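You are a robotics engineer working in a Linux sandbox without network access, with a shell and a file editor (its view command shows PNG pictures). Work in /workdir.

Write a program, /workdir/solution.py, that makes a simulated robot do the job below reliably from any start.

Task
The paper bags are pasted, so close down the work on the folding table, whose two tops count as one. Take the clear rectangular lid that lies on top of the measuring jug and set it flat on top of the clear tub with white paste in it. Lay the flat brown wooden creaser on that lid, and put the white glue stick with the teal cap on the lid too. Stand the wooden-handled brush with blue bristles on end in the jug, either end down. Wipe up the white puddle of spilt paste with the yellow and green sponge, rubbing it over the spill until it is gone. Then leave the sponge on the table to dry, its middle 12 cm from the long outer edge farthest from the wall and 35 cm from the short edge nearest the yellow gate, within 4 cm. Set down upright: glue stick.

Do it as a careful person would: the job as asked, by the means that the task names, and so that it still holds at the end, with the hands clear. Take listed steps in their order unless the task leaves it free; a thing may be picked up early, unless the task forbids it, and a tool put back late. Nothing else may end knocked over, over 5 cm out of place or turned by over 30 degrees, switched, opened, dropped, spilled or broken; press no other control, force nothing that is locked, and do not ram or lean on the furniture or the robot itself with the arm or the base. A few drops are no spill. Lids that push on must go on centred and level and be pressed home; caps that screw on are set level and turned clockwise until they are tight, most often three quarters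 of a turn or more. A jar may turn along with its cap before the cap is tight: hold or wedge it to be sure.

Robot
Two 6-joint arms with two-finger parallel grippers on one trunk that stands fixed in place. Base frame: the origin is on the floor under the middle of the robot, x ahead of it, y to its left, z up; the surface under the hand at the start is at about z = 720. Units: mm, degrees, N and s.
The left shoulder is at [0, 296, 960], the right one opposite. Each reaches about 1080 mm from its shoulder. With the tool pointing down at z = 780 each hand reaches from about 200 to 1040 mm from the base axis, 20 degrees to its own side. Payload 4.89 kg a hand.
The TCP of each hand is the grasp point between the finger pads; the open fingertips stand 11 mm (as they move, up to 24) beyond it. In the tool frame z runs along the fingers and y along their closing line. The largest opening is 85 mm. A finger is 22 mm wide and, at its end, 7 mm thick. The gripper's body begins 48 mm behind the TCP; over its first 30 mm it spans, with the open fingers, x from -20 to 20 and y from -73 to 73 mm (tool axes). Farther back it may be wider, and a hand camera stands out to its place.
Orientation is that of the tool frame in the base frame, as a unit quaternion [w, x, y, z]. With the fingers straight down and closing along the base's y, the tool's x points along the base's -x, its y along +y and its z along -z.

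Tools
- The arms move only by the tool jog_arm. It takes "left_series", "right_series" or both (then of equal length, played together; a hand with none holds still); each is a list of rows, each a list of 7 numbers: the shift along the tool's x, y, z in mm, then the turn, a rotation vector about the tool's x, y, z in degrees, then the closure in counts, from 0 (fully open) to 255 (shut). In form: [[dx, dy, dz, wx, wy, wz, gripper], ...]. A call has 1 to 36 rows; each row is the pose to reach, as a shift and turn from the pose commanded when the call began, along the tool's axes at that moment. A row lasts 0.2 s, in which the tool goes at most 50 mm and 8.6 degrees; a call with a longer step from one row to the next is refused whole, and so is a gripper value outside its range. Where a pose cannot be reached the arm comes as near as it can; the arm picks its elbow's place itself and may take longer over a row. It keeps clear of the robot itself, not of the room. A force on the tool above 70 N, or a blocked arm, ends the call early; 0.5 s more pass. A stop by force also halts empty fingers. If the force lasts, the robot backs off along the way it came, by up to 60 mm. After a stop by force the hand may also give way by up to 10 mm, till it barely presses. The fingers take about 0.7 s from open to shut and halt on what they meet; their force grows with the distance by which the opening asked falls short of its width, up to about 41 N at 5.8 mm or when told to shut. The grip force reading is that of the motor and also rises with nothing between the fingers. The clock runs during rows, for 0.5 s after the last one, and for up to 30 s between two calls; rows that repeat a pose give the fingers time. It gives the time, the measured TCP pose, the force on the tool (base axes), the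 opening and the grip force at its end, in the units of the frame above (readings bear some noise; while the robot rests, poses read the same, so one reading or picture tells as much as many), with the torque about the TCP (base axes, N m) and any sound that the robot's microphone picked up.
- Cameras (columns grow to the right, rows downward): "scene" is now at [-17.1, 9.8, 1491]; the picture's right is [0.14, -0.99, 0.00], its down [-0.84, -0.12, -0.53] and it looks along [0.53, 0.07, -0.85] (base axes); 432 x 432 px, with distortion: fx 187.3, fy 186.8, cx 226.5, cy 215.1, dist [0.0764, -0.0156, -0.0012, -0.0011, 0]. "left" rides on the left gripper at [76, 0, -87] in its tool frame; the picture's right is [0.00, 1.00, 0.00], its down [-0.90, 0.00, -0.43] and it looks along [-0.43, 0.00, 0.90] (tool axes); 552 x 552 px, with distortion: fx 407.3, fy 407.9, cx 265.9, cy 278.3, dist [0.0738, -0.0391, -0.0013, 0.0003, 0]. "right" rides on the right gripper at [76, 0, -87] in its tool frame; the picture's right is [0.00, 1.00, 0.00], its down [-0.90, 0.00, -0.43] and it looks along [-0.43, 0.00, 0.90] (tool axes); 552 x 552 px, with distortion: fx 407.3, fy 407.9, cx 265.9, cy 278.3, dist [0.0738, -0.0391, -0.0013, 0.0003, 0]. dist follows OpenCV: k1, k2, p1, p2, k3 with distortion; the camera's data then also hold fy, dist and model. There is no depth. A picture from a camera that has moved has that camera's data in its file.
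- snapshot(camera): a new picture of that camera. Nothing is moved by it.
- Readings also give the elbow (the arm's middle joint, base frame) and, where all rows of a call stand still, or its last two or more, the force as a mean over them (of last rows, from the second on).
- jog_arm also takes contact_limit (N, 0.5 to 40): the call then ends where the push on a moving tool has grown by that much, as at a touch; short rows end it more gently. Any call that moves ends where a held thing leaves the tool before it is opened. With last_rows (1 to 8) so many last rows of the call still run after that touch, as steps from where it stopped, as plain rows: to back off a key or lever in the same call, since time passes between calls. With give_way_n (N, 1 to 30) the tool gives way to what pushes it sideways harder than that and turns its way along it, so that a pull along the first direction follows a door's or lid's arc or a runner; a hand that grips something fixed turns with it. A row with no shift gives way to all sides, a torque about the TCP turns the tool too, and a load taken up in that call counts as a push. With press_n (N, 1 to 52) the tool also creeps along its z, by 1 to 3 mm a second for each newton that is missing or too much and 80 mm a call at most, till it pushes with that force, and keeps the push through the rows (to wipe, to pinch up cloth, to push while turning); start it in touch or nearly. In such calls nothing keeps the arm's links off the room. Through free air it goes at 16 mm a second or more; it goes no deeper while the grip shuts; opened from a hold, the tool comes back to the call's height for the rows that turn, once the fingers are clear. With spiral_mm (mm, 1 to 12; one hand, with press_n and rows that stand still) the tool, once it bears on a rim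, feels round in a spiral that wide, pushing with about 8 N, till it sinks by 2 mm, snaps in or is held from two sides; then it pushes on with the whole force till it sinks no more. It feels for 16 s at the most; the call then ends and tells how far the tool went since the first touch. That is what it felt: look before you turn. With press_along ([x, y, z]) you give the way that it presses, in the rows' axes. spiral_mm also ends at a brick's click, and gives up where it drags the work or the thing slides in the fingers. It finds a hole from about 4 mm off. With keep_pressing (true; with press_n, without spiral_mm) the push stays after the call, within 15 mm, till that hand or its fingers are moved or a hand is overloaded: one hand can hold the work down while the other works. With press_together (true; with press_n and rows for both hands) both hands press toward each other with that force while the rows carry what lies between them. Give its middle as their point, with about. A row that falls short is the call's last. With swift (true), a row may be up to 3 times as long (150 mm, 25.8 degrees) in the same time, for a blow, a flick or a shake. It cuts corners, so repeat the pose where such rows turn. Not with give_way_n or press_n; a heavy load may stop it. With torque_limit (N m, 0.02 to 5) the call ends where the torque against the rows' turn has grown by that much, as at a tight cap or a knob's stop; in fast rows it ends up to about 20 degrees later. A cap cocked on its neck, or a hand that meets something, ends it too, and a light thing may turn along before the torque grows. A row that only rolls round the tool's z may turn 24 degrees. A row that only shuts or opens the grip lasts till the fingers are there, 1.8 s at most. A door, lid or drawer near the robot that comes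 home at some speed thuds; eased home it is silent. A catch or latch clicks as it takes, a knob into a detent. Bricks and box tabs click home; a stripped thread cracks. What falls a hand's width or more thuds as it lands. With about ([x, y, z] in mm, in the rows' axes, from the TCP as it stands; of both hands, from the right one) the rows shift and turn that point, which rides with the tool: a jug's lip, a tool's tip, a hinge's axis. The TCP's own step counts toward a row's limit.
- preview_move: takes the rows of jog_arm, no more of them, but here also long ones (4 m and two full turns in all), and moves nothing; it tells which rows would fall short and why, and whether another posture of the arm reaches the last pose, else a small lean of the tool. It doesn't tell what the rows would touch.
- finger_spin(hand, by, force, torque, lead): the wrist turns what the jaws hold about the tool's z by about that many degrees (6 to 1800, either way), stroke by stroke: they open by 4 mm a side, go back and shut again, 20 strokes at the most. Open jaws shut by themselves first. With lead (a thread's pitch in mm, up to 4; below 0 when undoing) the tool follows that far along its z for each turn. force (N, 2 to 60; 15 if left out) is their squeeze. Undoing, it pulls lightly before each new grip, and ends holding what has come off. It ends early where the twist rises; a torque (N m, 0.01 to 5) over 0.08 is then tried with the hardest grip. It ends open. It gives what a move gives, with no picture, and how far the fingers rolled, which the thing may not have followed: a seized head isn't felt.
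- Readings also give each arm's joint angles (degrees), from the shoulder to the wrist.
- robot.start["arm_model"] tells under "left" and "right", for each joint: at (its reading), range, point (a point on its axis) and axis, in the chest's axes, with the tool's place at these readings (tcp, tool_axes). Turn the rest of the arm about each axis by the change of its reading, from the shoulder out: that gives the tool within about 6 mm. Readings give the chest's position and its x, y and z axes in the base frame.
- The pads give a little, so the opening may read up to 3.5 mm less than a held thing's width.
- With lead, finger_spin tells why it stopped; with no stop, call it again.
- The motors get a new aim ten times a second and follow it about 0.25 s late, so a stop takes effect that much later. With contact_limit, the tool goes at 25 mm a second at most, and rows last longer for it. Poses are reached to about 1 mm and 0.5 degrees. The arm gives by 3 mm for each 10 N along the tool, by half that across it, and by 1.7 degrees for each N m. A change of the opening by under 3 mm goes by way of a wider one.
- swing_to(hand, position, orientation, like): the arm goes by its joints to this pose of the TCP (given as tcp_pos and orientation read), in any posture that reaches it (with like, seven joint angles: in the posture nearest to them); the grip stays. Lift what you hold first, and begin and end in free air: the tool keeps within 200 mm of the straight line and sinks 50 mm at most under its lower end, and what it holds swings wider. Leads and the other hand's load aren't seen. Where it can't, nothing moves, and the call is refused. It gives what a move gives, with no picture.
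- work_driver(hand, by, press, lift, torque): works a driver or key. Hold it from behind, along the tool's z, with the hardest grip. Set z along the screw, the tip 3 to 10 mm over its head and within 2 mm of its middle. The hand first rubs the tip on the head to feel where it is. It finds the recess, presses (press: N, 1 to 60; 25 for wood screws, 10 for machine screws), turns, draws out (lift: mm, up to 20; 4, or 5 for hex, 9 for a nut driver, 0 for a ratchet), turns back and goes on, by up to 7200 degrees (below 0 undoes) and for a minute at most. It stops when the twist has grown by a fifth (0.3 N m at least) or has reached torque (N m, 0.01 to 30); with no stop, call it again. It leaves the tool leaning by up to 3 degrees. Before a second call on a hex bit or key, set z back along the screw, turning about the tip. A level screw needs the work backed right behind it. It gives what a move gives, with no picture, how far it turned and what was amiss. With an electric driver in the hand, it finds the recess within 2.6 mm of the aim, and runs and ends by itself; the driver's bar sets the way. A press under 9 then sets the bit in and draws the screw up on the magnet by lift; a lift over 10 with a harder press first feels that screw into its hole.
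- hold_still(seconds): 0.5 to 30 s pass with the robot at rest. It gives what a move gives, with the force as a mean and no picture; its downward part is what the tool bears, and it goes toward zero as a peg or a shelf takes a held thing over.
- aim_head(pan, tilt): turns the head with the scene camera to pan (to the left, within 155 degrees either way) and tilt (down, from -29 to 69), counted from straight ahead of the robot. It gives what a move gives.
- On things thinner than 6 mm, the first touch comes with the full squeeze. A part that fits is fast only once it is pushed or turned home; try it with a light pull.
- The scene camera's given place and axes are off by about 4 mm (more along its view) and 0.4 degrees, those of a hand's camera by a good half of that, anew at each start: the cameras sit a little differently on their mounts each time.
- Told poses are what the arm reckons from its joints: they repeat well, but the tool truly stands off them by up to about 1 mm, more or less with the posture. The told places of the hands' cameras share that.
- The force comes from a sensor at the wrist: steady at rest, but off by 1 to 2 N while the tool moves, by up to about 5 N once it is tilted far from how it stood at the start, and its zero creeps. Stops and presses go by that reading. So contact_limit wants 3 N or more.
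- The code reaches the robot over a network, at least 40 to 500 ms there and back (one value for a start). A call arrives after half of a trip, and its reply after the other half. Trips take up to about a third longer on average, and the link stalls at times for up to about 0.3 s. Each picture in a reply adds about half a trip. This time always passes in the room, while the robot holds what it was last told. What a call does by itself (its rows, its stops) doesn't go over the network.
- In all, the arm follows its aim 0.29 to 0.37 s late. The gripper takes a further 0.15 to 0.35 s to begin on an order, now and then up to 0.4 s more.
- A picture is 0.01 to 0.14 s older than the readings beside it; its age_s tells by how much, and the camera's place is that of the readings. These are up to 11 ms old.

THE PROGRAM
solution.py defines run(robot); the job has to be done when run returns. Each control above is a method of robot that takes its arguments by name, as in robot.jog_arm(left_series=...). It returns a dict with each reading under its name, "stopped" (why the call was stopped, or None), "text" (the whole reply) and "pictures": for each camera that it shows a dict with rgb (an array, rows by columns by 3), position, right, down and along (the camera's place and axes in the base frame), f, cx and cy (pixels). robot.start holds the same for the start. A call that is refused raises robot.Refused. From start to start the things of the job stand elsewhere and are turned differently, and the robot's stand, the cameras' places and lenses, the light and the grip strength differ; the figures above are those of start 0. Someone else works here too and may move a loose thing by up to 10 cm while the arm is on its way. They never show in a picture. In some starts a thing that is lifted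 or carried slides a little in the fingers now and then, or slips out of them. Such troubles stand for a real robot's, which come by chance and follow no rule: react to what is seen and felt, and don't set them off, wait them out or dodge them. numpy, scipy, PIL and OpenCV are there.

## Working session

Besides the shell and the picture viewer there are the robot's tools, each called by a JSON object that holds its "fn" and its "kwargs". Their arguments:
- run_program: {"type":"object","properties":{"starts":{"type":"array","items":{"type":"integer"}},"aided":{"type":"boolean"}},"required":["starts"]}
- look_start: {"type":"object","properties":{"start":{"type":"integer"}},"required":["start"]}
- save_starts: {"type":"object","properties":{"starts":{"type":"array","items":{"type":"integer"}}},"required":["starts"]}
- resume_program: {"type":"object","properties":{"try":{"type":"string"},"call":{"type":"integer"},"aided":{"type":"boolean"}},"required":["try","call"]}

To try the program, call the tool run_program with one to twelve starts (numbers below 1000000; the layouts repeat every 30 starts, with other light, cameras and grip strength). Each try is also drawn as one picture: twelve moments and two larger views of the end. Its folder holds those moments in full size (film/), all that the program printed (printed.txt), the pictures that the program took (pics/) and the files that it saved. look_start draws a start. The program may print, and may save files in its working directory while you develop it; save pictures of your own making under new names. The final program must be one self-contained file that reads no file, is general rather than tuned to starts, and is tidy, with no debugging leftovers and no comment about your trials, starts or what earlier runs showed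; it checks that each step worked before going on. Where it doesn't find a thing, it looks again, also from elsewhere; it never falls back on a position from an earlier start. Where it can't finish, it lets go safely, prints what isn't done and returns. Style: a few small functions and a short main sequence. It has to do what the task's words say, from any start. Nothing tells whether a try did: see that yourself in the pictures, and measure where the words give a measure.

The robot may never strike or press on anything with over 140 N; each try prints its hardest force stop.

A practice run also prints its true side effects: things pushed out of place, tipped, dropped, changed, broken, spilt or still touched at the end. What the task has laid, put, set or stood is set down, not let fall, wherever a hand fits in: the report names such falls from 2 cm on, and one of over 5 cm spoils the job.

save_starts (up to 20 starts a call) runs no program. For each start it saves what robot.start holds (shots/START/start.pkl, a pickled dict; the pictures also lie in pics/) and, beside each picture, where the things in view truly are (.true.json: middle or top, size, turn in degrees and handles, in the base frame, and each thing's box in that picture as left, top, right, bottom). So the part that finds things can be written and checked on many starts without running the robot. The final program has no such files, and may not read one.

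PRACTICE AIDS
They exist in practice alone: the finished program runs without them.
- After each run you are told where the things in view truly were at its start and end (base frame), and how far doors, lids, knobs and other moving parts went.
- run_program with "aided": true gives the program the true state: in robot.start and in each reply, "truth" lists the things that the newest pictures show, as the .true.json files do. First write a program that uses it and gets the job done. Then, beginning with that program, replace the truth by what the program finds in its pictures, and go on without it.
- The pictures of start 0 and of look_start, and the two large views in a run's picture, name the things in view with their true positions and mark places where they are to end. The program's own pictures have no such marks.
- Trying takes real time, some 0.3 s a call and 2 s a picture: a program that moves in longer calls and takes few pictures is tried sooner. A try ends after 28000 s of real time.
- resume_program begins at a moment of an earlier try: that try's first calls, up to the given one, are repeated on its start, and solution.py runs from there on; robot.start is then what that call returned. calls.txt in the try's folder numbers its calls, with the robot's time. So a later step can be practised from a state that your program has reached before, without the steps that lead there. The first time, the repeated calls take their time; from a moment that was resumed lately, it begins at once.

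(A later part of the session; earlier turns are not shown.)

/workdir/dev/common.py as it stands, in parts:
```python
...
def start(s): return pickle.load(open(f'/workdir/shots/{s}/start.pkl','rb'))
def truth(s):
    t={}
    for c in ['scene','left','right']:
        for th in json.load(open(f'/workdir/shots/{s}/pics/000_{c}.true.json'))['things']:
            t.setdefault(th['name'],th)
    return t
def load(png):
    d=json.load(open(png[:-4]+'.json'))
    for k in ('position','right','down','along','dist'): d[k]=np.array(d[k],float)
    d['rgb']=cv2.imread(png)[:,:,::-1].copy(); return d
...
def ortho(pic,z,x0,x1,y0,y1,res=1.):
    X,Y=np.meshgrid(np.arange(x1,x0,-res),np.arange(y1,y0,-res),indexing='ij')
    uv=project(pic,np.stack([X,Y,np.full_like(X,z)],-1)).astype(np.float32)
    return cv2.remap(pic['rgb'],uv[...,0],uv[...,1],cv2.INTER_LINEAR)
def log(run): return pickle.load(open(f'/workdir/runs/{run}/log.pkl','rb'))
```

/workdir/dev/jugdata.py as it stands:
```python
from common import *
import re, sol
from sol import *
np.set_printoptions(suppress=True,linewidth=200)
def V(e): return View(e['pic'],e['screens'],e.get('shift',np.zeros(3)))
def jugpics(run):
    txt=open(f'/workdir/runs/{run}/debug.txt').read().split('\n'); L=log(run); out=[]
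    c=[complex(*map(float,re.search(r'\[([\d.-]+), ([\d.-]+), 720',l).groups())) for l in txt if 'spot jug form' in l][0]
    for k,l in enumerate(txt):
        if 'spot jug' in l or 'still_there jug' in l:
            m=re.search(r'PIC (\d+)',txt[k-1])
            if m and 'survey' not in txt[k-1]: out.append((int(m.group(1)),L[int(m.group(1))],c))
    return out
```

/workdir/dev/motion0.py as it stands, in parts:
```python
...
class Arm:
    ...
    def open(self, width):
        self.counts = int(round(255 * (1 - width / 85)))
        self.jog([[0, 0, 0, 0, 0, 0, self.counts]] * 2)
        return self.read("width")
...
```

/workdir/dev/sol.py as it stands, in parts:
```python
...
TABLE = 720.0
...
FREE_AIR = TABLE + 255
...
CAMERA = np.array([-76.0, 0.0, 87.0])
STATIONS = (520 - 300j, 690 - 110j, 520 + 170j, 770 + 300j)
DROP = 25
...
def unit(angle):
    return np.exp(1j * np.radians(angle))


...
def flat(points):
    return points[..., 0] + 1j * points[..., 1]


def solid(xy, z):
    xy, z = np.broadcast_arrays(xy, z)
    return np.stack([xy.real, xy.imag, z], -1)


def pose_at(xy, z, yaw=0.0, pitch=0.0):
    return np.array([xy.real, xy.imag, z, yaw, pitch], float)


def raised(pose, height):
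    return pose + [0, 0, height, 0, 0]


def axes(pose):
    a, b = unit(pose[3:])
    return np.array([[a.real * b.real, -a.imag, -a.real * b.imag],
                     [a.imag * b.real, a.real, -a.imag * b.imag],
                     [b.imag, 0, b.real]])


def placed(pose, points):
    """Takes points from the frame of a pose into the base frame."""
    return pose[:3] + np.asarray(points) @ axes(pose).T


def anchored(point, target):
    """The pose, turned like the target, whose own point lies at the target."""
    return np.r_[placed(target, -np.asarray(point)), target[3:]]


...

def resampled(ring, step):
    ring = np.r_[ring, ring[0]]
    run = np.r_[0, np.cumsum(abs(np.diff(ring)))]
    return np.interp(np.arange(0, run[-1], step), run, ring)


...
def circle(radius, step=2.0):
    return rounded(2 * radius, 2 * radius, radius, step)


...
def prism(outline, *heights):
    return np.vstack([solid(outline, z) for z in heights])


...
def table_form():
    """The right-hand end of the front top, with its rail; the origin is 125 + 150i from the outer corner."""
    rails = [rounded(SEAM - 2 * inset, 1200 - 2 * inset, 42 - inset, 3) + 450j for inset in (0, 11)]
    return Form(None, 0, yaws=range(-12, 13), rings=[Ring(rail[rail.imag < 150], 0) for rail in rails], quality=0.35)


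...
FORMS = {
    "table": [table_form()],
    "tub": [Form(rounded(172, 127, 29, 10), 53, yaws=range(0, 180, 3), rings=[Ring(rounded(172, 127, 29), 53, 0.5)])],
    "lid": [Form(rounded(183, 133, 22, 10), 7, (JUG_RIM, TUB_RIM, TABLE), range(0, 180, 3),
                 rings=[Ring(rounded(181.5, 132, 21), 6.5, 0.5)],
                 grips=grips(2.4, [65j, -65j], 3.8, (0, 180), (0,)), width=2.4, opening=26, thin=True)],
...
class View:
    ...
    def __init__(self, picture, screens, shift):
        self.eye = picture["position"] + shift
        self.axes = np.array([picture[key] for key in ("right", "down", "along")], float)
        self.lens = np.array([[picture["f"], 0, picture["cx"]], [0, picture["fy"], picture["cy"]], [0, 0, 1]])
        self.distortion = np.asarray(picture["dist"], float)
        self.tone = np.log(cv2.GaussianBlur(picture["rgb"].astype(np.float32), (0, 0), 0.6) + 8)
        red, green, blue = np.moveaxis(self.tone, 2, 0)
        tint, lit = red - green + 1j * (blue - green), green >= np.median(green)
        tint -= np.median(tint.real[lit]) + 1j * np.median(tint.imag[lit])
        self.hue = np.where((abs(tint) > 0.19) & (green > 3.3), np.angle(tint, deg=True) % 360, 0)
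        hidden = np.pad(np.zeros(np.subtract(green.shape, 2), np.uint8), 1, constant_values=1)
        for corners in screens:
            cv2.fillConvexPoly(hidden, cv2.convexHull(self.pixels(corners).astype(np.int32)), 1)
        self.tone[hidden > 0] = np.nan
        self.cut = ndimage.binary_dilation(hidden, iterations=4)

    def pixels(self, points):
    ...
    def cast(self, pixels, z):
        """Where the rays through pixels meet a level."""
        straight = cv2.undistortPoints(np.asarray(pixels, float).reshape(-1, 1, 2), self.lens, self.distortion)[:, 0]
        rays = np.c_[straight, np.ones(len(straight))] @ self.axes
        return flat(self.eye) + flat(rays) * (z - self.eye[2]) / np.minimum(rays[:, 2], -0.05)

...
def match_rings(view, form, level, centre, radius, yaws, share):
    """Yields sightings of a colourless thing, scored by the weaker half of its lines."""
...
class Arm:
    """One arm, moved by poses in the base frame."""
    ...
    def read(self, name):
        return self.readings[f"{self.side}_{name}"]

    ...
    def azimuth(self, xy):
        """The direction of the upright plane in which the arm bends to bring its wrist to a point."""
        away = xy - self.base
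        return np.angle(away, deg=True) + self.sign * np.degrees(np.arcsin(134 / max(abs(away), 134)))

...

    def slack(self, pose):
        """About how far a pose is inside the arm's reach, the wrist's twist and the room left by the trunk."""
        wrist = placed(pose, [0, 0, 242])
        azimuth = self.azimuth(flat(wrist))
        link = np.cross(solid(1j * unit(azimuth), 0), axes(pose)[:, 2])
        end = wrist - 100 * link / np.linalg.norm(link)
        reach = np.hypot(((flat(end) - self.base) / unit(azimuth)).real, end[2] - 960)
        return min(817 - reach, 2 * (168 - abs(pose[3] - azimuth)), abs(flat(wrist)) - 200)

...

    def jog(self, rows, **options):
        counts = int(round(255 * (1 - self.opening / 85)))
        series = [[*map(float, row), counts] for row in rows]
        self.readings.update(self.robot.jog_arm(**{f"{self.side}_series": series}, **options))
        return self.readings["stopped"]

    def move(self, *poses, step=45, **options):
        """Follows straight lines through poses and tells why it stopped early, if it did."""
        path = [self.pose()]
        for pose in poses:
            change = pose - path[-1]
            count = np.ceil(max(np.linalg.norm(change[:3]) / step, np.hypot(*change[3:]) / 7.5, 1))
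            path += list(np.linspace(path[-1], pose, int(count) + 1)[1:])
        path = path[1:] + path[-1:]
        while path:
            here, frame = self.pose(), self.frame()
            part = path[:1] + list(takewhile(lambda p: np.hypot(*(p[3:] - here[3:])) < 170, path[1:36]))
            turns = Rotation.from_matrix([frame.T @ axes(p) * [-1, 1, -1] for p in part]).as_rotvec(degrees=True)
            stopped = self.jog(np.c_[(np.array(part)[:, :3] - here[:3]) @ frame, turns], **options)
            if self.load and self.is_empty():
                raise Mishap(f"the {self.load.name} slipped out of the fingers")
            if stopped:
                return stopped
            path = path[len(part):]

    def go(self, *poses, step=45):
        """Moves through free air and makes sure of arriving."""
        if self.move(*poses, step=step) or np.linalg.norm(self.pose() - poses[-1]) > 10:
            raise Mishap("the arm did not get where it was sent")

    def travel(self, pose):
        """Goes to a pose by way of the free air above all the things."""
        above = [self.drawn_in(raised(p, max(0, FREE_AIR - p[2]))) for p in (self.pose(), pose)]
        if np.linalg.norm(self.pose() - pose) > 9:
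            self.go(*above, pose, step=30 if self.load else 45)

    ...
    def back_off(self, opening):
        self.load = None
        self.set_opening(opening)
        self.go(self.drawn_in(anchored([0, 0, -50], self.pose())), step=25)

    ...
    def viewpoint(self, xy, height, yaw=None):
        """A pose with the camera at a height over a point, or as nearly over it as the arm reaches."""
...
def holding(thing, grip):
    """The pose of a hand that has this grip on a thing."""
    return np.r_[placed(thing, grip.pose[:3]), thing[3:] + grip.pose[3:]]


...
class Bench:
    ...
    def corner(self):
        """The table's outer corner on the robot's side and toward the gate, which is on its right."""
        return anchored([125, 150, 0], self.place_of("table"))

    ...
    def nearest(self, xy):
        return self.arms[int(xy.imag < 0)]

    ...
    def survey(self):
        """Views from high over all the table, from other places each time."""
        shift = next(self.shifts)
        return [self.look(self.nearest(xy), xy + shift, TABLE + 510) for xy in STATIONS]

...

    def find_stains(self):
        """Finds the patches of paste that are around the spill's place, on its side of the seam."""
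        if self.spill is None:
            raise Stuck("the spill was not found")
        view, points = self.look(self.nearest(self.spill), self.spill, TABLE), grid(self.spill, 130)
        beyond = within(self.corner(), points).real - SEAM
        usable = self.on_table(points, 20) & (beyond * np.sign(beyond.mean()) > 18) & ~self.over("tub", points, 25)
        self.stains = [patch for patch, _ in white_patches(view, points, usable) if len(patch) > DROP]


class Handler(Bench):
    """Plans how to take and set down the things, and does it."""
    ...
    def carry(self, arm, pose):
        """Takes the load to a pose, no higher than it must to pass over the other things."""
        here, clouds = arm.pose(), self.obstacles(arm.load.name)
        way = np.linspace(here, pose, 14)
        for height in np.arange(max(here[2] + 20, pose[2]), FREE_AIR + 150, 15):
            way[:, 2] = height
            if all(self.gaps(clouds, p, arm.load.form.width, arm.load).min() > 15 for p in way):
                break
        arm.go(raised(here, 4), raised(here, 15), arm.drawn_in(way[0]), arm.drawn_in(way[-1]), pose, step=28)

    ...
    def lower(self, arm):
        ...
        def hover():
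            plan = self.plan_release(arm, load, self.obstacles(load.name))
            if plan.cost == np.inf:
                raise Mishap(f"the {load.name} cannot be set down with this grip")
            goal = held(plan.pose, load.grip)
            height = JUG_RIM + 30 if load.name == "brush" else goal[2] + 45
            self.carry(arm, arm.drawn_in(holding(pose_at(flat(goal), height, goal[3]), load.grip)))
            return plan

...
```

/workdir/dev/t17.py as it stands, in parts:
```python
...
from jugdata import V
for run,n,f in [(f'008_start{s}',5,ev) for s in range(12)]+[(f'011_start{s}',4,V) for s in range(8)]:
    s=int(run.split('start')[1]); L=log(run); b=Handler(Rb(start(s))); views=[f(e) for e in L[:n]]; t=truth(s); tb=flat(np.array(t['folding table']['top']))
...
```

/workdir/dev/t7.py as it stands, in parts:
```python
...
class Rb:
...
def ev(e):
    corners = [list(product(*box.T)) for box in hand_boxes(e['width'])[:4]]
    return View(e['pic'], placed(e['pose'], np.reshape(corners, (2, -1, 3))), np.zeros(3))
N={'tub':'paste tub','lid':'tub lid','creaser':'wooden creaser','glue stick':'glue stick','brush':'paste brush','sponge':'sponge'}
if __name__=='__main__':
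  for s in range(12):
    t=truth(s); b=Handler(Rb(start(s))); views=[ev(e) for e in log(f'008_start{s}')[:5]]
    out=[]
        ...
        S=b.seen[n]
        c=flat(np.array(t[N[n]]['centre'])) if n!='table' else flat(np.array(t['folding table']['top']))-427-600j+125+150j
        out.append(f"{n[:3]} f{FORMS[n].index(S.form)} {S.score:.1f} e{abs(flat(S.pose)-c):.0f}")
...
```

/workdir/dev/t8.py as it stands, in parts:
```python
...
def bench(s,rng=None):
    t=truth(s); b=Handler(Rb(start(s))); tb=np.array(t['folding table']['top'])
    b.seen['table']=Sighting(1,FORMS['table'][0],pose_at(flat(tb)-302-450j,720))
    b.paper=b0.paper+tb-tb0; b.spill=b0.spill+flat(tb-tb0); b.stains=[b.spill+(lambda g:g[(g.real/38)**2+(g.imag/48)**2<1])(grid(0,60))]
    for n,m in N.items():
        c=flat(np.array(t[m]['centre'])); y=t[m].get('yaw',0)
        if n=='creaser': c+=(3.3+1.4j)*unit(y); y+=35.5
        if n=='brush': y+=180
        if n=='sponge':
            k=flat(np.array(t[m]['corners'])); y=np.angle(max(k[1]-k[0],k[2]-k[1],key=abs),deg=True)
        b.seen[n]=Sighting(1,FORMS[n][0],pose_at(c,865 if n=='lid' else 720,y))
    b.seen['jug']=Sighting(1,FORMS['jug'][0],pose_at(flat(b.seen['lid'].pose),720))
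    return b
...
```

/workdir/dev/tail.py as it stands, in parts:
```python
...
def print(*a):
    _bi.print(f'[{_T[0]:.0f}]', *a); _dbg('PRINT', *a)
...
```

View /workdir/dev/b.png

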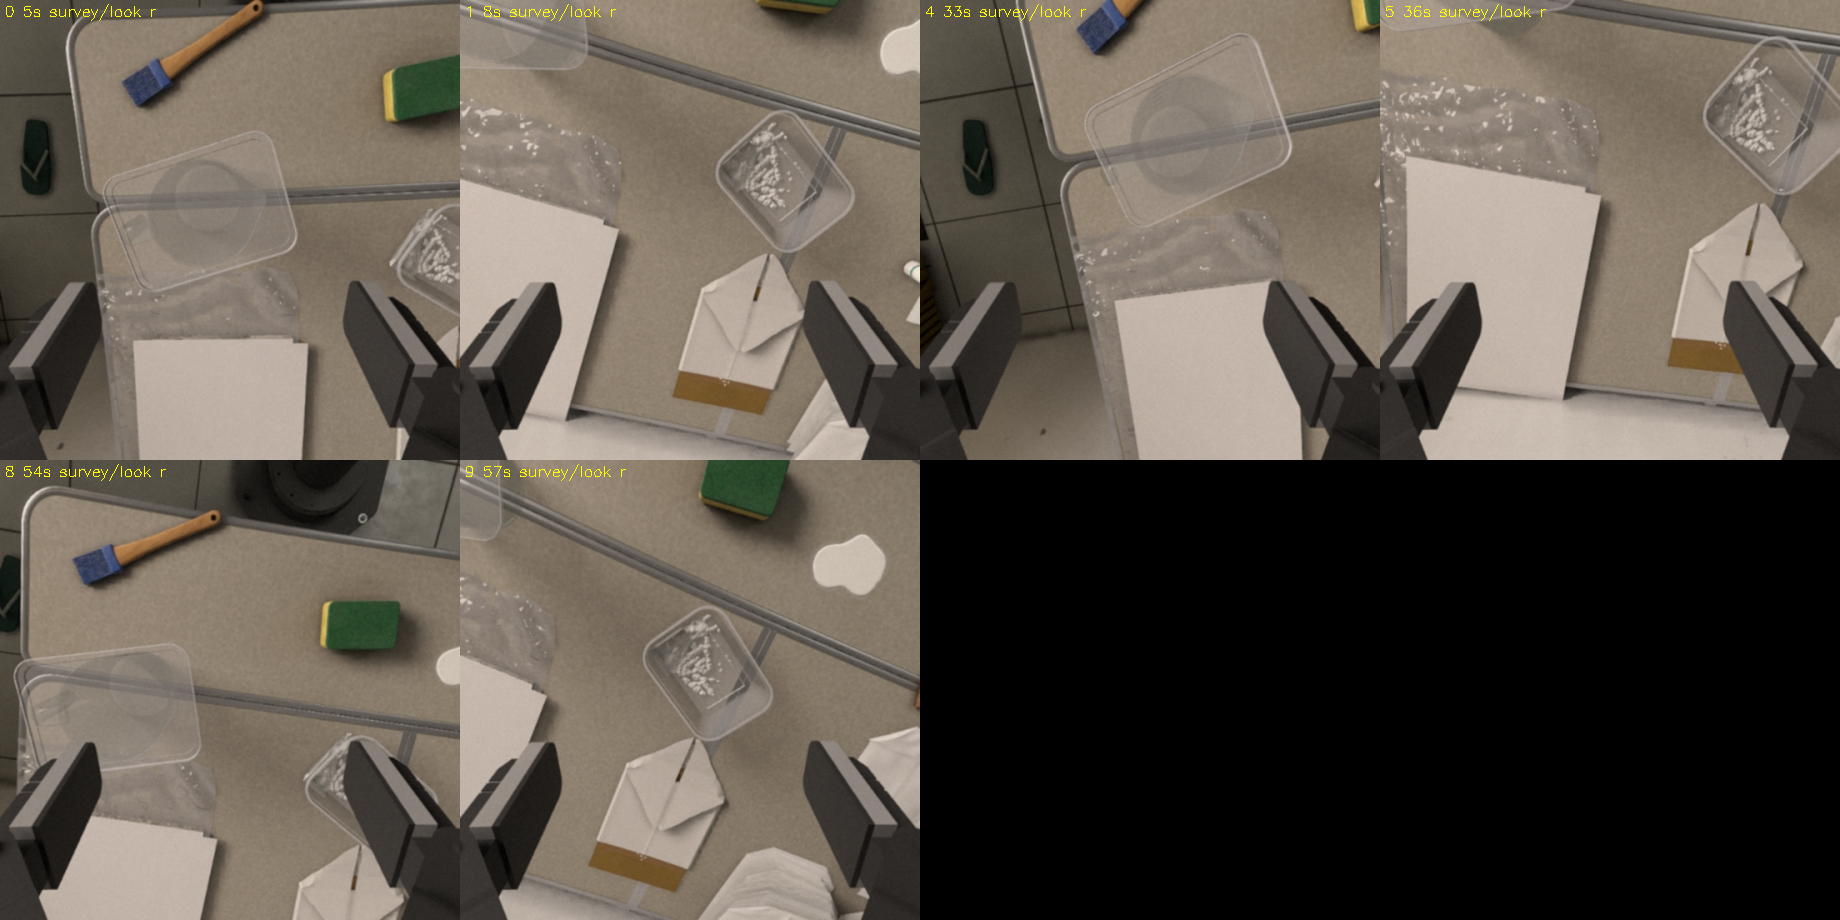

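View /workdir/dev/a.png

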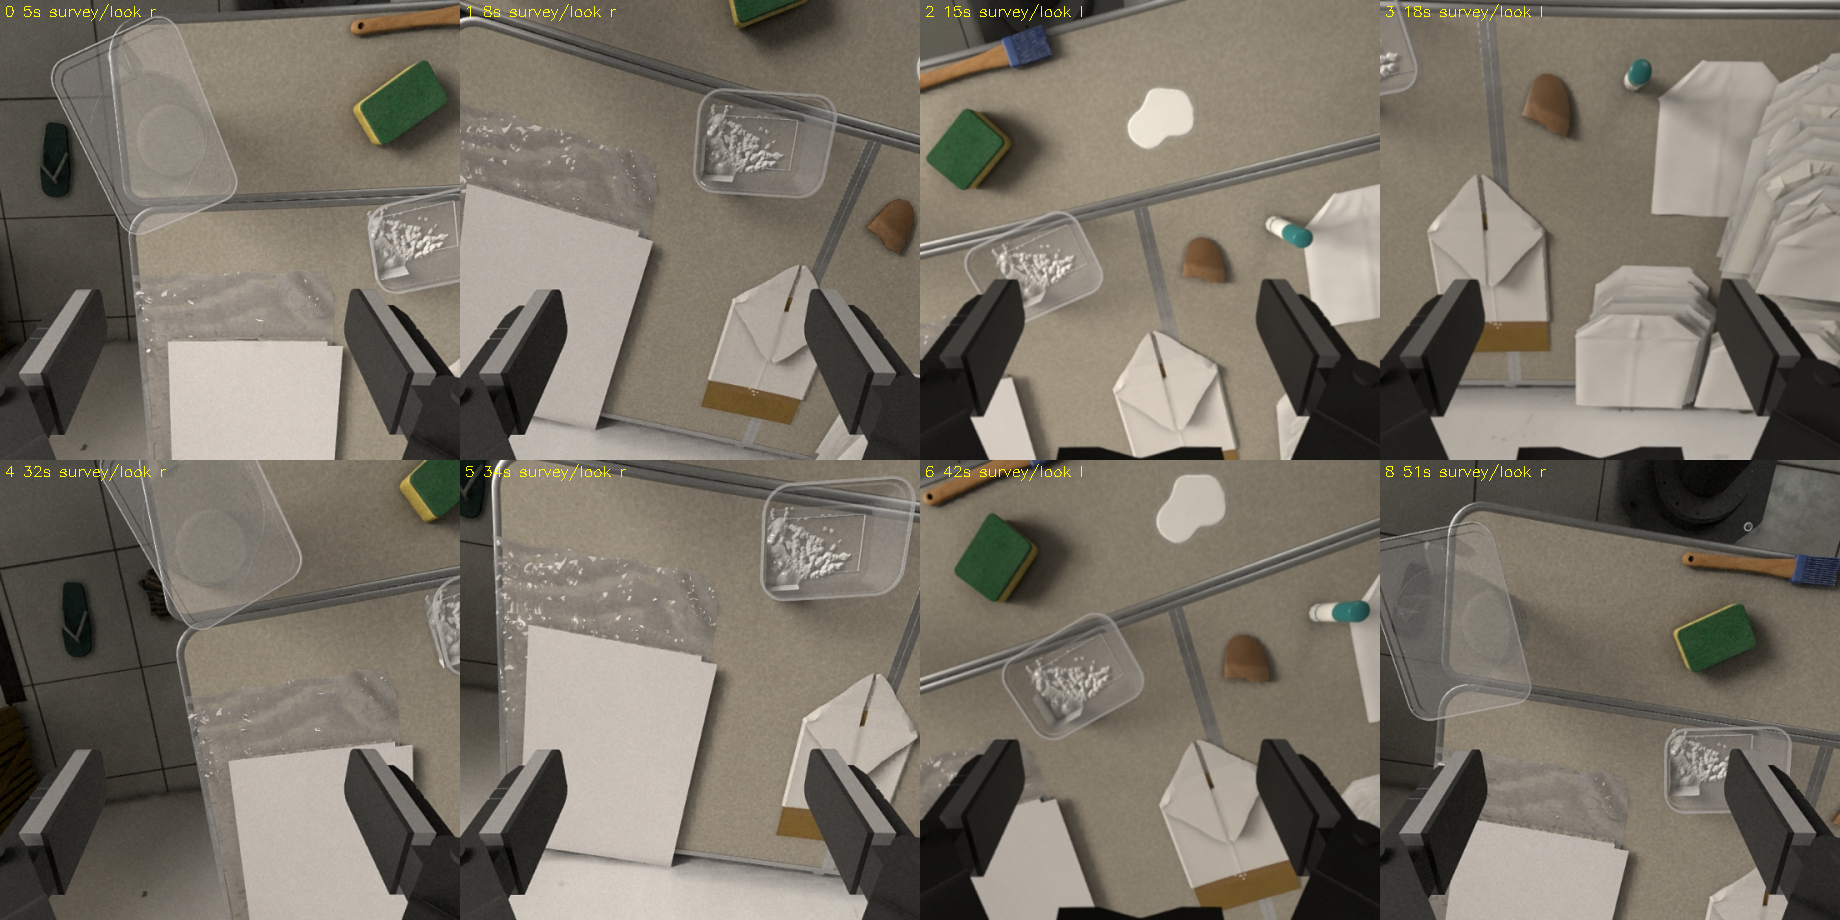

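```bash
cd /workdir/dev && cat > t18.py <<'E'
from t7 import *
from jugdata import V
import itertools
e0=log('013_start18')[0]; pic0=e0['pic']; P0=e0['pose']
R0=axes(P0); loc={k:R0.T@np.array(pic0[k]) for k in ('right','down','along')}
b=Handler(Rb(start(0)))
def fake(xy,h):
    arm=b.nearest(xy); p=arm.viewpoint(xy,h); R=axes(p)
    pic=dict(pic0); pic['position']=placed(p,CAMERA); pic.update({k:R@v for k,v in loc.items()})
    return ev(dict(pic=pic,pose=p,width=85)),p
def vis(v,pts):
    px=v.pixels(pts).astype(int); ok=(px>=0).all(-1)&(px<552).all(-1); px=px.clip(0,551)
    return ok&~v.cut[px[...,1],px[...,0]]
rng=np.random.default_rng(0); T={}
for s in range(30):
    t=truth(s); tb=flat(np.array(t['folding table']['top']))
    for k in range(12):
        for n,m in N.items():
            c=flat(np.array(t[m]['centre']))+(0 if k==0 else rng.uniform(0,90)*unit(rng.uniform(0,360))); y=t[m].get('yaw',0)+(k>0)*rng.uniform(0,360)
            if c.real<tb.real-410: c=complex(tb.real-410,c.imag)
            f=FORMS[n][0]; o=f.outline[np.linspace(0,len(f.outline)-1,12).astype(int)]
            T.setdefault(n,[]).append(placed(pose_at(c,865 if n=='lid' else 720,y),prism(o,0 if not f.rings else f.height,f.height)))
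        T.setdefault('spill',[]).append(solid(tb-282+56j+circle(55,20),720))
        T.setdefault('table',[]).append(solid(tb-427-600j+np.array([40,250,0+150j,250+150j,125]),720))
T={n:np.array(v) for n,v in T.items()}
def cover(xy,h):
    v,p=fake(xy,h); return np.concatenate([vis(v,pts).all(1) for pts in T.values()])
def rep(st,h):
    c=np.sum([cover(xy,h) for xy in st],0).reshape(len(T),-1)
    print(h,st,{n:(round((r>0).mean(),2),round((r[::12]>0).mean(),2)) for n,r in zip(T,c)})
if __name__=='__main__':
  rep(STATIONS,1230)
  for h in (1230,1280):
    cand=[x+1j*y for x in range(400,900,50) for y in range(-400,401,50)]
    C={xy:cover(xy,h) for xy in cand}
    for n in (5,6,7):
        st=list(rng.choice(cand,n))
        for it in range(5):
            for i in range(n):
                rest=np.sum([C[x] for j,x in enumerate(st) if j!=i],0)
                st[i]=max(cand,key=lambda x:(1-0.1**(rest+C[x])).sum())
        rep([complex(x) for x in st],h)
E
python3 t18.py 2>&1 | sed 's/np.float64//g'
```

```text
1230 ((520-300j), (690-110j), (520+170j), (770+300j)) {'tub': ((0.99), (1.0)), 'lid': ((0.69), (0.73)), 'creaser': ((0.97), (0.97)), 'glue stick': ((0.99), (1.0)), 'brush': ((0.8), (0.77)), 'sponge': ((0.96), (0.97)), 'spill': ((1.0), (1.0)), 'table': ((1.0), (1.0))}
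1230 [(500+100j), (600+300j), (500-250j), (500-350j), (700+0j)] {'tub': ((1.0), (1.0)), 'lid': ((0.82), (0.87)), 'creaser': ((1.0), (1.0)), 'glue stick': ((0.97), (1.0)), 'brush': ((0.96), (1.0)), 'sponge': ((0.99), (1.0)), 'spill': ((1.0), (1.0)), 'table': ((1.0), (1.0))}
1230 [(500-350j), (450+100j), (600+300j), (600-150j), (700+200j), (450-300j)] {'tub': ((0.99), (1.0)), 'lid': ((0.89), (0.97)), 'creaser': ((1.0), (1.0)), 'glue stick': ((0.99), (1.0)), 'brush': ((0.99), (1.0)), 'sponge': ((1.0), (1.0)), 'spill': ((1.0), (1.0)), 'table': ((1.0), (1.0))}
1230 [(450+100j), (550+200j), (450-250j), (650-50j), (600-300j), (650+350j), (500-350j)] {'tub': ((0.99), (1.0)), 'lid': ((0.95), (0.97)), 'creaser': ((1.0), (1.0)), 'glue stick': ((1.0), (1.0)), 'brush': ((0.99), (1.0)), 'sponge': ((1.0), (1.0)), 'spill': ((1.0), (1.0)), 'table': ((1.0), (1.0))}
1280 [(500-250j), (500+250j), (450-350j), (600-50j), (700+200j)] {'tub': ((0.99), (1.0)), 'lid': ((0.95), (1.0)), 'creaser': ((1.0), (1.0)), 'glue stick': ((0.98), (1.0)), 'brush': ((0.98), (0.97)), 'sponge': ((1.0), (1.0)), 'spill': ((1.0), (1.0)), 'table': ((1.0), (1.0))}
1280 [(500-350j), (650+300j), (450-300j), (500+250j), (500-100j), (650-100j)] {'tub': ((1.0), (1.0)), 'lid': ((0.97), (1.0)), 'creaser': ((1.0), (1.0)), 'glue stick': ((1.0), (1.0)), 'brush': ((1.0), (1.0)), 'sponge': ((1.0), (1.0)), 'spill': ((1.0), (1.0)), 'table': ((1.0), (1.0))}
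1280 [(450-300j), (600+300j), (450-150j), (650+200j), (600+100j), (500-200j), (600-350j)] {'tub': ((1.0), (1.0)), 'lid': ((0.99), (1.0)), 'creaser': ((1.0), (1.0)), 'glue stick': ((1.0), (1.0)), 'brush': ((1.0), (1.0)), 'sponge': ((0.99), (1.0)), 'spill': ((1.0), (1.0)), 'table': ((1.0), (1.0))}
```

```bash
cd /workdir/dev && cat > t19.py <<'E'
from t18 import *
rep([470-320j,640-320j,660-20j,470-20j,470+280j,680+280j],1280)
rep([470-320j,620-320j,660-50j,470-50j,480+250j,700+280j],1280)
rep([460-320j,600-320j,650-60j,460-80j,500+220j,700+280j],1280)
rep([460-320j,600-320j,650-60j,460-80j,500+220j,700+280j],1260)
for xy in [460-320j,600-320j,650-60j,460-80j,500+220j,700+280j]: print(np.round(fake(xy,1280)[1]))
E
python3 t19.py 2>&1 | sed 's/np.float64//g'
```

```text
1280 [(470-320j), (640-320j), (660-20j), (470-20j), (470+280j), (680+280j)] {'tub': ((0.99), (1.0)), 'lid': ((0.98), (1.0)), 'creaser': ((1.0), (1.0)), 'glue stick': ((0.99), (1.0)), 'brush': ((0.99), (1.0)), 'sponge': ((1.0), (1.0)), 'spill': ((1.0), (1.0)), 'table': ((1.0), (1.0))}
1280 [(470-320j), (620-320j), (660-50j), (470-50j), (480+250j), (700+280j)] {'tub': ((1.0), (1.0)), 'lid': ((0.98), (1.0)), 'creaser': ((1.0), (1.0)), 'glue stick': ((0.99), (1.0)), 'brush': ((0.99), (1.0)), 'sponge': ((1.0), (1.0)), 'spill': ((1.0), (1.0)), 'table': ((1.0), (1.0))}
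1280 [(460-320j), (600-320j), (650-60j), (460-80j), (500+220j), (700+280j)] {'tub': ((1.0), (1.0)), 'lid': ((0.98), (0.97)), 'creaser': ((1.0), (1.0)), 'glue stick': ((0.99), (1.0)), 'brush': ((0.99), (1.0)), 'sponge': ((1.0), (1.0)), 'spill': ((1.0), (1.0)), 'table': ((1.0), (1.0))}
1260 [(460-320j), (600-320j), (650-60j), (460-80j), (500+220j), (700+280j)] {'tub': ((0.99), (1.0)), 'lid': ((0.96), (0.97)), 'creaser': ((1.0), (1.0)), 'glue stick': ((0.98), (0.97)), 'brush': ((0.99), (1.0)), 'sponge': ((1.0), (1.0)), 'spill': ((1.0), (1.0)), 'table': ((1.0), (1.0))}
[ 514. -325. 1178.   -5.  -13.]
[ 654. -323. 1178.   -4.  -13.]
[ 656.  -58. 1184.   20.   -7.]
[ 509.  -56. 1178.   26.  -13.]
[ 554.  212. 1178.   -8.  -13.]
[ 706.  280. 1184.   -1.   -7.]
```

```bash
cd /workdir/dev && cat > stains.py <<'E'
from jugdata import *
import sys
rows=[]
for run in sys.argv[1:]:
    L=log(run); txt=open(f'../runs/{run}/debug.txt').read(); m=re.search(r'spill \((.*?)\)',txt); c=complex(m.group(1))
    es=[e for e in L if 'find_stains' in e['tag']]
    sv=min([e for e in L[:6] if 'survey' in e['tag']],key=lambda e:abs(flat(np.array(e['pic']['position']))-c))
    ims=[]
    for e in [sv]+(es[:1]+es[-1:] if es else [sv,sv]):
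        p=dict(e['pic']); 
        for k in ('position','right','down','along','dist'): p[k]=np.array(p[k],float)
        im=ortho(p,720,c.real-140,c.real+140,c.imag-140,c.imag+140,1.25)[:,:,::-1].copy(); cv2.putText(im,run[4:]+' '+e['tag'][:5],(3,14),0,0.45,(0,255,255),1); ims.append(im)
    rows.append(np.vstack(ims))
n=6 if len(rows)>8 else len(rows)
while len(rows)%n: rows.append(np.zeros_like(rows[0]))
cv2.imwrite('a.png',np.vstack([np.hstack(rows[i:i+n]) for i in range(0,len(rows),n)]))
E
grep -h "take_stock m" ../runs/013_start9/debug.txt; grep -c "spill" ../runs/013_start9/debug.txt; sed -i 's/m=re.search(r.spill .*complex(m.group(1))/c=flat(np.array(truth(int(run.split("start")[1])%30)["folding table"]["top"]))-282+56j/' stains.py; python3 stains.py 013_start{9,11,12,13,14,15,16,17,18,19}
```

```text
0
```

View /workdir/dev/a.png

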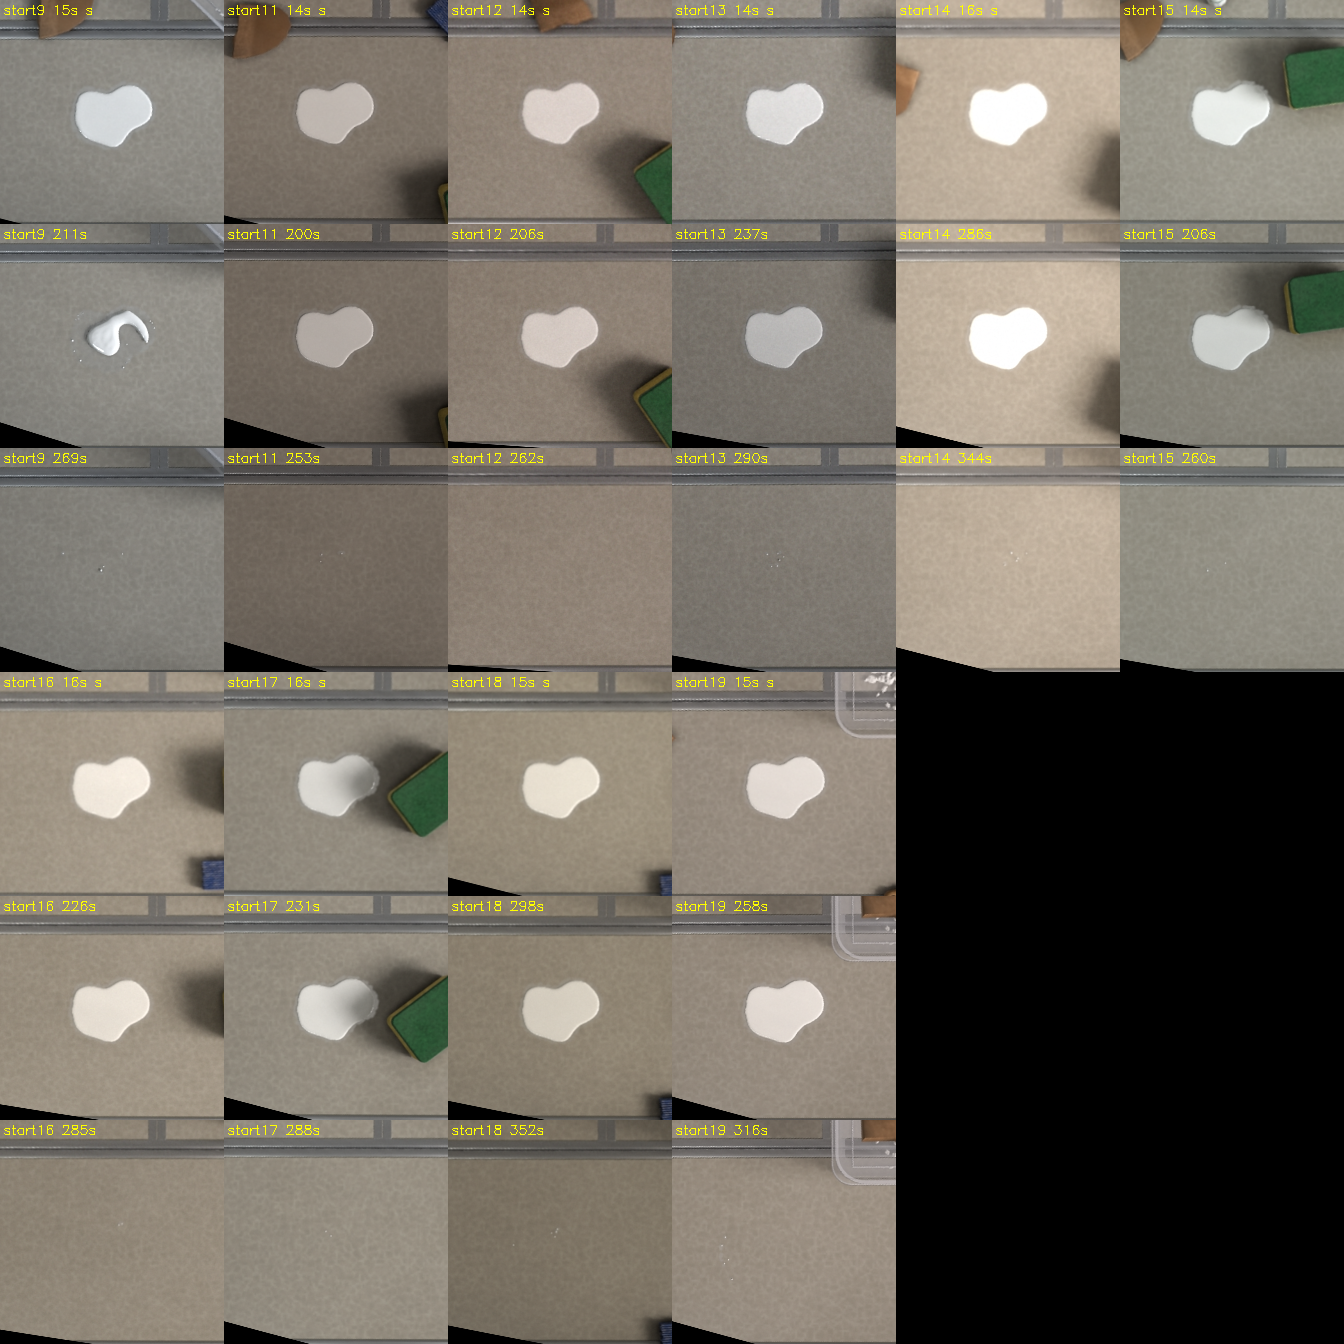

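```bash
cd /workdir/dev && python3 - <<'E'
s=open('sol.py').read()
def rep(a,b,n=1):
    global s
    assert s.count(a)==n,(a,s.count(a))
    s=s.replace(a,b)
rep('''STATIONS = (520 - 300j, 690 - 110j, 520 + 170j, 770 + 300j)''','''STATIONS = (470 - 320j, 620 - 320j, 660 - 50j, 470 - 50j, 480 + 250j, 700 + 280j)''')
rep('''xy + shift, TABLE + 510)''','''xy + shift, TABLE + 560)''')
rep('''the origin is 125 + 150i from the outer corner."""''','''the origin is 125 + 75i from the outer corner."""''')
rep('''42 - inset, 3) + 450j for''','''42 - inset, 3) + 525j for''')
rep('''rail[rail.imag < 150], 0) for rail in rails], quality=0.35)''','''rail[rail.imag < 75], 0) for rail in rails], quality=0.4)''')
rep('''anchored([125, 150, 0]''','''anchored([125, 75, 0]''')
a=s.index('    def slack(self, pose):'); b=s.index('    def jog(self')
s=s[:a]+'''    def spare_reach(self, pose):
        wrist = placed(pose, [0, 0, 242])
        heading = unit(self.azimuth(flat(wrist)))
        link = np.cross(solid(1j * heading, 0), axes(pose)[:, 2])
        end = wrist - 100 * link / np.linalg.norm(link)
        return 815 - np.hypot(((flat(end) - self.base) / heading).real, end[2] - 960)

    def slack(self, pose):
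        """About how far a pose is inside the arm's reach, the wrist's twist and the room left by the trunk."""
        wrist = flat(placed(pose, [0, 0, 242]))
        return min(self.spare_reach(pose), 2 * (168 - abs(pose[3] - self.azimuth(wrist))), abs(wrist) - 200)

    def drawn_in(self, pose):
        """The pose, drawn toward the shoulder if it is out of reach."""
        inward = -unit(self.azimuth(flat(pose)))
        nearer = (pose + pose_at(inward * distance, 0) for distance in range(0, 250, 2))
        return next((p for p in nearer if self.spare_reach(p) > 0), pose)

'''+s[b:]
rep('''        path = [self.pose()]
        for pose in poses:
            change = pose - path[-1]
            count = np.ceil(max(np.linalg.norm(change[:3]) / step, np.hypot(*change[3:]) / 7.5, 1))
            path += list(np.linspace(path[-1], pose, int(count) + 1)[1:])
        path = path[1:] + path[-1:]
''','''        path = [self.drawn_in(pose) for pose in stepped(self.pose(), poses, step)]
        path = stepped(self.pose(), path + path[-1:], step + 2)
''')
rep('''def resampled(ring, step):''','''def stepped(start, poses, step):
    """The poses along straight lines from a start through given ones, in steps that fit a row."""
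    path = [start]
    for pose in poses:
        change = pose - path[-1]
        count = np.ceil(max(np.linalg.norm(change[:3]) / step, np.hypot(*change[3:]) / 7.5, 1))
        path += list(np.linspace(path[-1], pose, int(count) + 1)[1:])
    return path[1:]


def resampled(ring, step):''')
rep('''        """Moves through free air and makes sure of arriving."""
        if self.move(*poses, step=step) or np.linalg.norm(self.pose() - poses[-1]) > 10:''','''        """Moves through free air and makes sure of arriving, as far as the arm reaches."""
        if self.move(*poses, step=step) or np.linalg.norm(self.pose() - self.drawn_in(poses[-1])) > 10:''')
rep('''[self.drawn_in(raised(p, max(0, FREE_AIR - p[2]))) for''','''[raised(p, max(0, FREE_AIR - p[2])) for''')
rep('''self.go(self.drawn_in(anchored([0, 0, -50], self.pose())), step=25)''','''self.go(anchored([0, 0, -50], self.pose()), step=25)''')
rep('''arm.drawn_in(way[0]), arm.drawn_in(way[-1]), pose''','''way[0], way[-1], pose''')
rep('''arm.drawn_in(holding(pose_at(flat(goal), height, goal[3]), load.grip)))''','''holding(pose_at(flat(goal), height, goal[3]), load.grip))''')
open('sol.py','w').write(s)
t=open('t8.py').read().replace("-302-450j","-302-525j"); open('t8.py','w').write(t)
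E
cat > t20.py <<'E'
from t7 import *
from jugdata import V
from multiprocessing import Pool
def one(a):
    run,n,f=a; s=int(run.split('start')[1]); L=log(run); t=truth(s%30); c=flat(np.array(t['folding table']['top']))-302-525j; good=[];bad=[]
    form=FORMS['table'][0]
    for e in [e for e in L if 'survey' in e.get('tag','survey')][:n]:
        v=f(e); centre=v.cast([v.lens[0,2],250],720)[0]
        for S in match_rings(v,form,720,centre,(v.eye[2]-720)*.62,np.array(form.yaws,float),0.85):
            (good if abs(flat(S.pose)-c)<15 else bad).append((round(S.score*form.quality,2),round(abs(flat(S.pose)-c)),round(S.pose[3],1)))
    return run,sorted(good)[::-1][:3],sorted(bad)[::-1][:2]
a=Arm(Rb(start(0)),'right'); print(a.spare_reach(np.array([736.2, -79.0, 945.2, 29.8, -29.7])),a.spare_reach(np.array([737.7, -77.4, 921.7, 29.8, -30.1])),a.spare_reach(np.array([719.9, -87.3, 1030.2, 29.8, -26.7])))
with Pool(8) as p:
    for r in p.map(one,[(f'008_start{s}',5,ev) for s in range(12)]+[(f'011_start{s}',8,V) for s in range(8)]+[(f'013_start{s}',12,V) for s in range(8,20)]): print(str(r).replace('np.float64',''))
E
nproc; python3 t20.py
```

```text
2
-1.8506355812701258 1.1578071527414977 -2.107975879288574
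('008_start0', [((0.61), 4, (-0.3)), ((0.43), 8, (-0.0))], [((0.29), 326, (0.9)), ((0.26), 679, (-0.3))])
('008_start1', [((0.64), 2, (-0.6)), ((0.49), 9, (-0.2))], [((0.46), 237, (-1.3)), ((0.3), 258, (0.0))])
('008_start2', [((0.67), 2, (-0.8)), ((0.59), 8, (-0.9))], [((0.48), 197, (8.4)), ((0.47), 206, (8.3))])
('008_start3', [((0.61), 2, (-1.7)), ((0.4), 11, (-0.2))], [((0.41), 357, (-0.9)), ((0.28), 234, (-0.7))])
('008_start4', [((0.88), 4, (-0.2))], [((0.4), 241, (-0.6)), ((0.37), 243, (-0.5))])
('008_start5', [((0.71), 1, (-0.4))], [((0.35), 45, (0.0)), ((0.27), 227, (-0.2))])
('008_start6', [((0.49), 2, (-1.0)), ((0.32), 9, (-0.4)), ((0.31), 14, (-0.4))], [((0.35), 230, (-0.0)), ((0.28), 503, (2.2))])
('008_start7', [((0.87), 8, (-0.9))], [((0.45), 244, (-1.7)), ((0.43), 255, (-0.7))])
('008_start8', [((0.9), 2, (-1.1)), ((0.45), 13, (-0.7))], [((0.4), 242, (-1.0)), ((0.33), 286, (9.5))])
('008_start9', [((0.91), 2, (-0.6)), ((0.81), 5, (-0.7)), ((0.79), 9, (0.4))], [((0.36), 238, (-1.0)), ((0.25), 683, (-1.1))])
('008_start10', [((0.75), 2, (-0.4)), ((0.67), 9, (0.5)), ((0.48), 11, (0.1))], [((0.27), 240, (0.5)), ((0.25), 685, (0.0))])
('008_start11', [((0.73), 4, (-0.6)), ((0.63), 13, (0.1)), ((0.5), 14, (0.1))], [((0.46), 19, (0.0)), ((0.28), 522, (-4.6))])
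('011_start0', [((0.64), 4, (-0.6)), ((0.51), 15, (-0.1)), ((0.46), 9, (-0.1))], [((0.4), 17, (-0.3)), ((0.33), 330, (-1.7))])
('011_start1', [((0.69), 1, (-0.7)), ((0.53), 10, (-0.0))], [((0.45), 237, (-0.9)), ((0.37), 208, (-0.9))])
('011_start2', [((0.72), 4, (-0.1)), ((0.7), 4, (-0.7)), ((0.58), 12, (0.0))], [((0.59), 157, (8.4)), ((0.43), 19, (-0.0))])
('011_start3', [((0.63), 2, (-1.1)), ((0.61), 1, (-0.9)), ((0.51), 13, (-0.5))], [((0.46), 361, (-0.7)), ((0.41), 359, (-1.7))])
('011_start4', [((0.79), 3, (-0.7))], [((0.39), 238, (-0.4)), ((0.35), 285, (0.1))])
('011_start5', [((0.68), 2, (-0.3)), ((0.55), 12, (0.0)), ((0.46), 12, (0.5))], [((0.39), 18, (0.2)), ((0.18), 683, (1.6))])
('011_start6', [((0.61), 1, (-0.2)), ((0.61), 0, (-0.6)), ((0.46), 11, (0.4))], [((0.34), 15, (-0.0)), ((0.29), 236, (-0.8))])
('011_start7', [((0.9), 7, (-0.9))], [((0.45), 244, (-1.0)), ((0.4), 253, (-0.3))])
('013_start8', [((0.9), 3, (-0.9)), ((0.63), 9, (-0.8))], [((0.41), 238, (-2.2)), ((0.35), 240, (-1.1))])
('013_start9', [((0.82), 2, (-1.1)), ((0.56), 10, (-0.4)), ((0.56), 10, (-0.5))], [((0.33), 236, (10.9)), ((0.27), 718, (1.4))])
('013_start10', [((0.74), 2, (-0.1)), ((0.7), 1, (-0.1))], [((0.3), 644, (-0.7)), ((0.28), 653, (-0.9))])
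('013_start11', [((0.72), 4, (-0.7)), ((0.55), 14, (0.1)), ((0.42), 10, (-0.3))], [((0.28), 684, (-0.1)), ((0.27), 679, (-1.1))])
('013_start12', [((0.6), 2, (-0.9)), ((0.38), 11, (-0.6)), ((0.31), 9, (0.1))], [((0.4), 237, (-1.0)), ((0.27), 636, (0.4))])
('013_start13', [((0.71), 3, (-0.9)), ((0.59), 12, (0.0)), ((0.48), 9, (0.1))], [((0.45), 16, (-0.8)), ((0.41), 233, (-1.4))])
('013_start14', [((0.61), 1, (-0.2)), ((0.58), 2, (-0.5)), ((0.44), 11, (0.3))], [((0.25), 642, (0.9)), ((0.24), 637, (1.0))])
('013_start15', [((0.91), 4, (-1.1)), ((0.73), 10, (0.0)), ((0.52), 12, (-0.0))], [((0.35), 234, (-1.4)), ((0.19), 677, (1.0))])
('013_start16', [((0.62), 2, (-0.4)), ((0.46), 12, (0.0)), ((0.46), 11, (0.1))], [((0.38), 17, (-0.1)), ((0.26), 802, (-0.2))])
('013_start17', [((0.77), 2, (-0.6)), ((0.65), 11, (0.5)), ((0.29), 13, (-0.7))], [((0.49), 21, (12.0)), ((0.23), 638, (-1.2))])
('013_start18', [((0.65), 6, (-0.2)), ((0.65), 5, (-0.6)), ((0.51), 10, (-0.0))], [((0.55), 17, (0.5)), ((0.53), 17, (0.3))])
('013_start19', [((0.85), 5, (-0.9)), ((0.71), 3, (-0.8)), ((0.64), 2, (-0.7))], [((0.35), 647, (0.2)), ((0.32), 637, (-0.1))])
```

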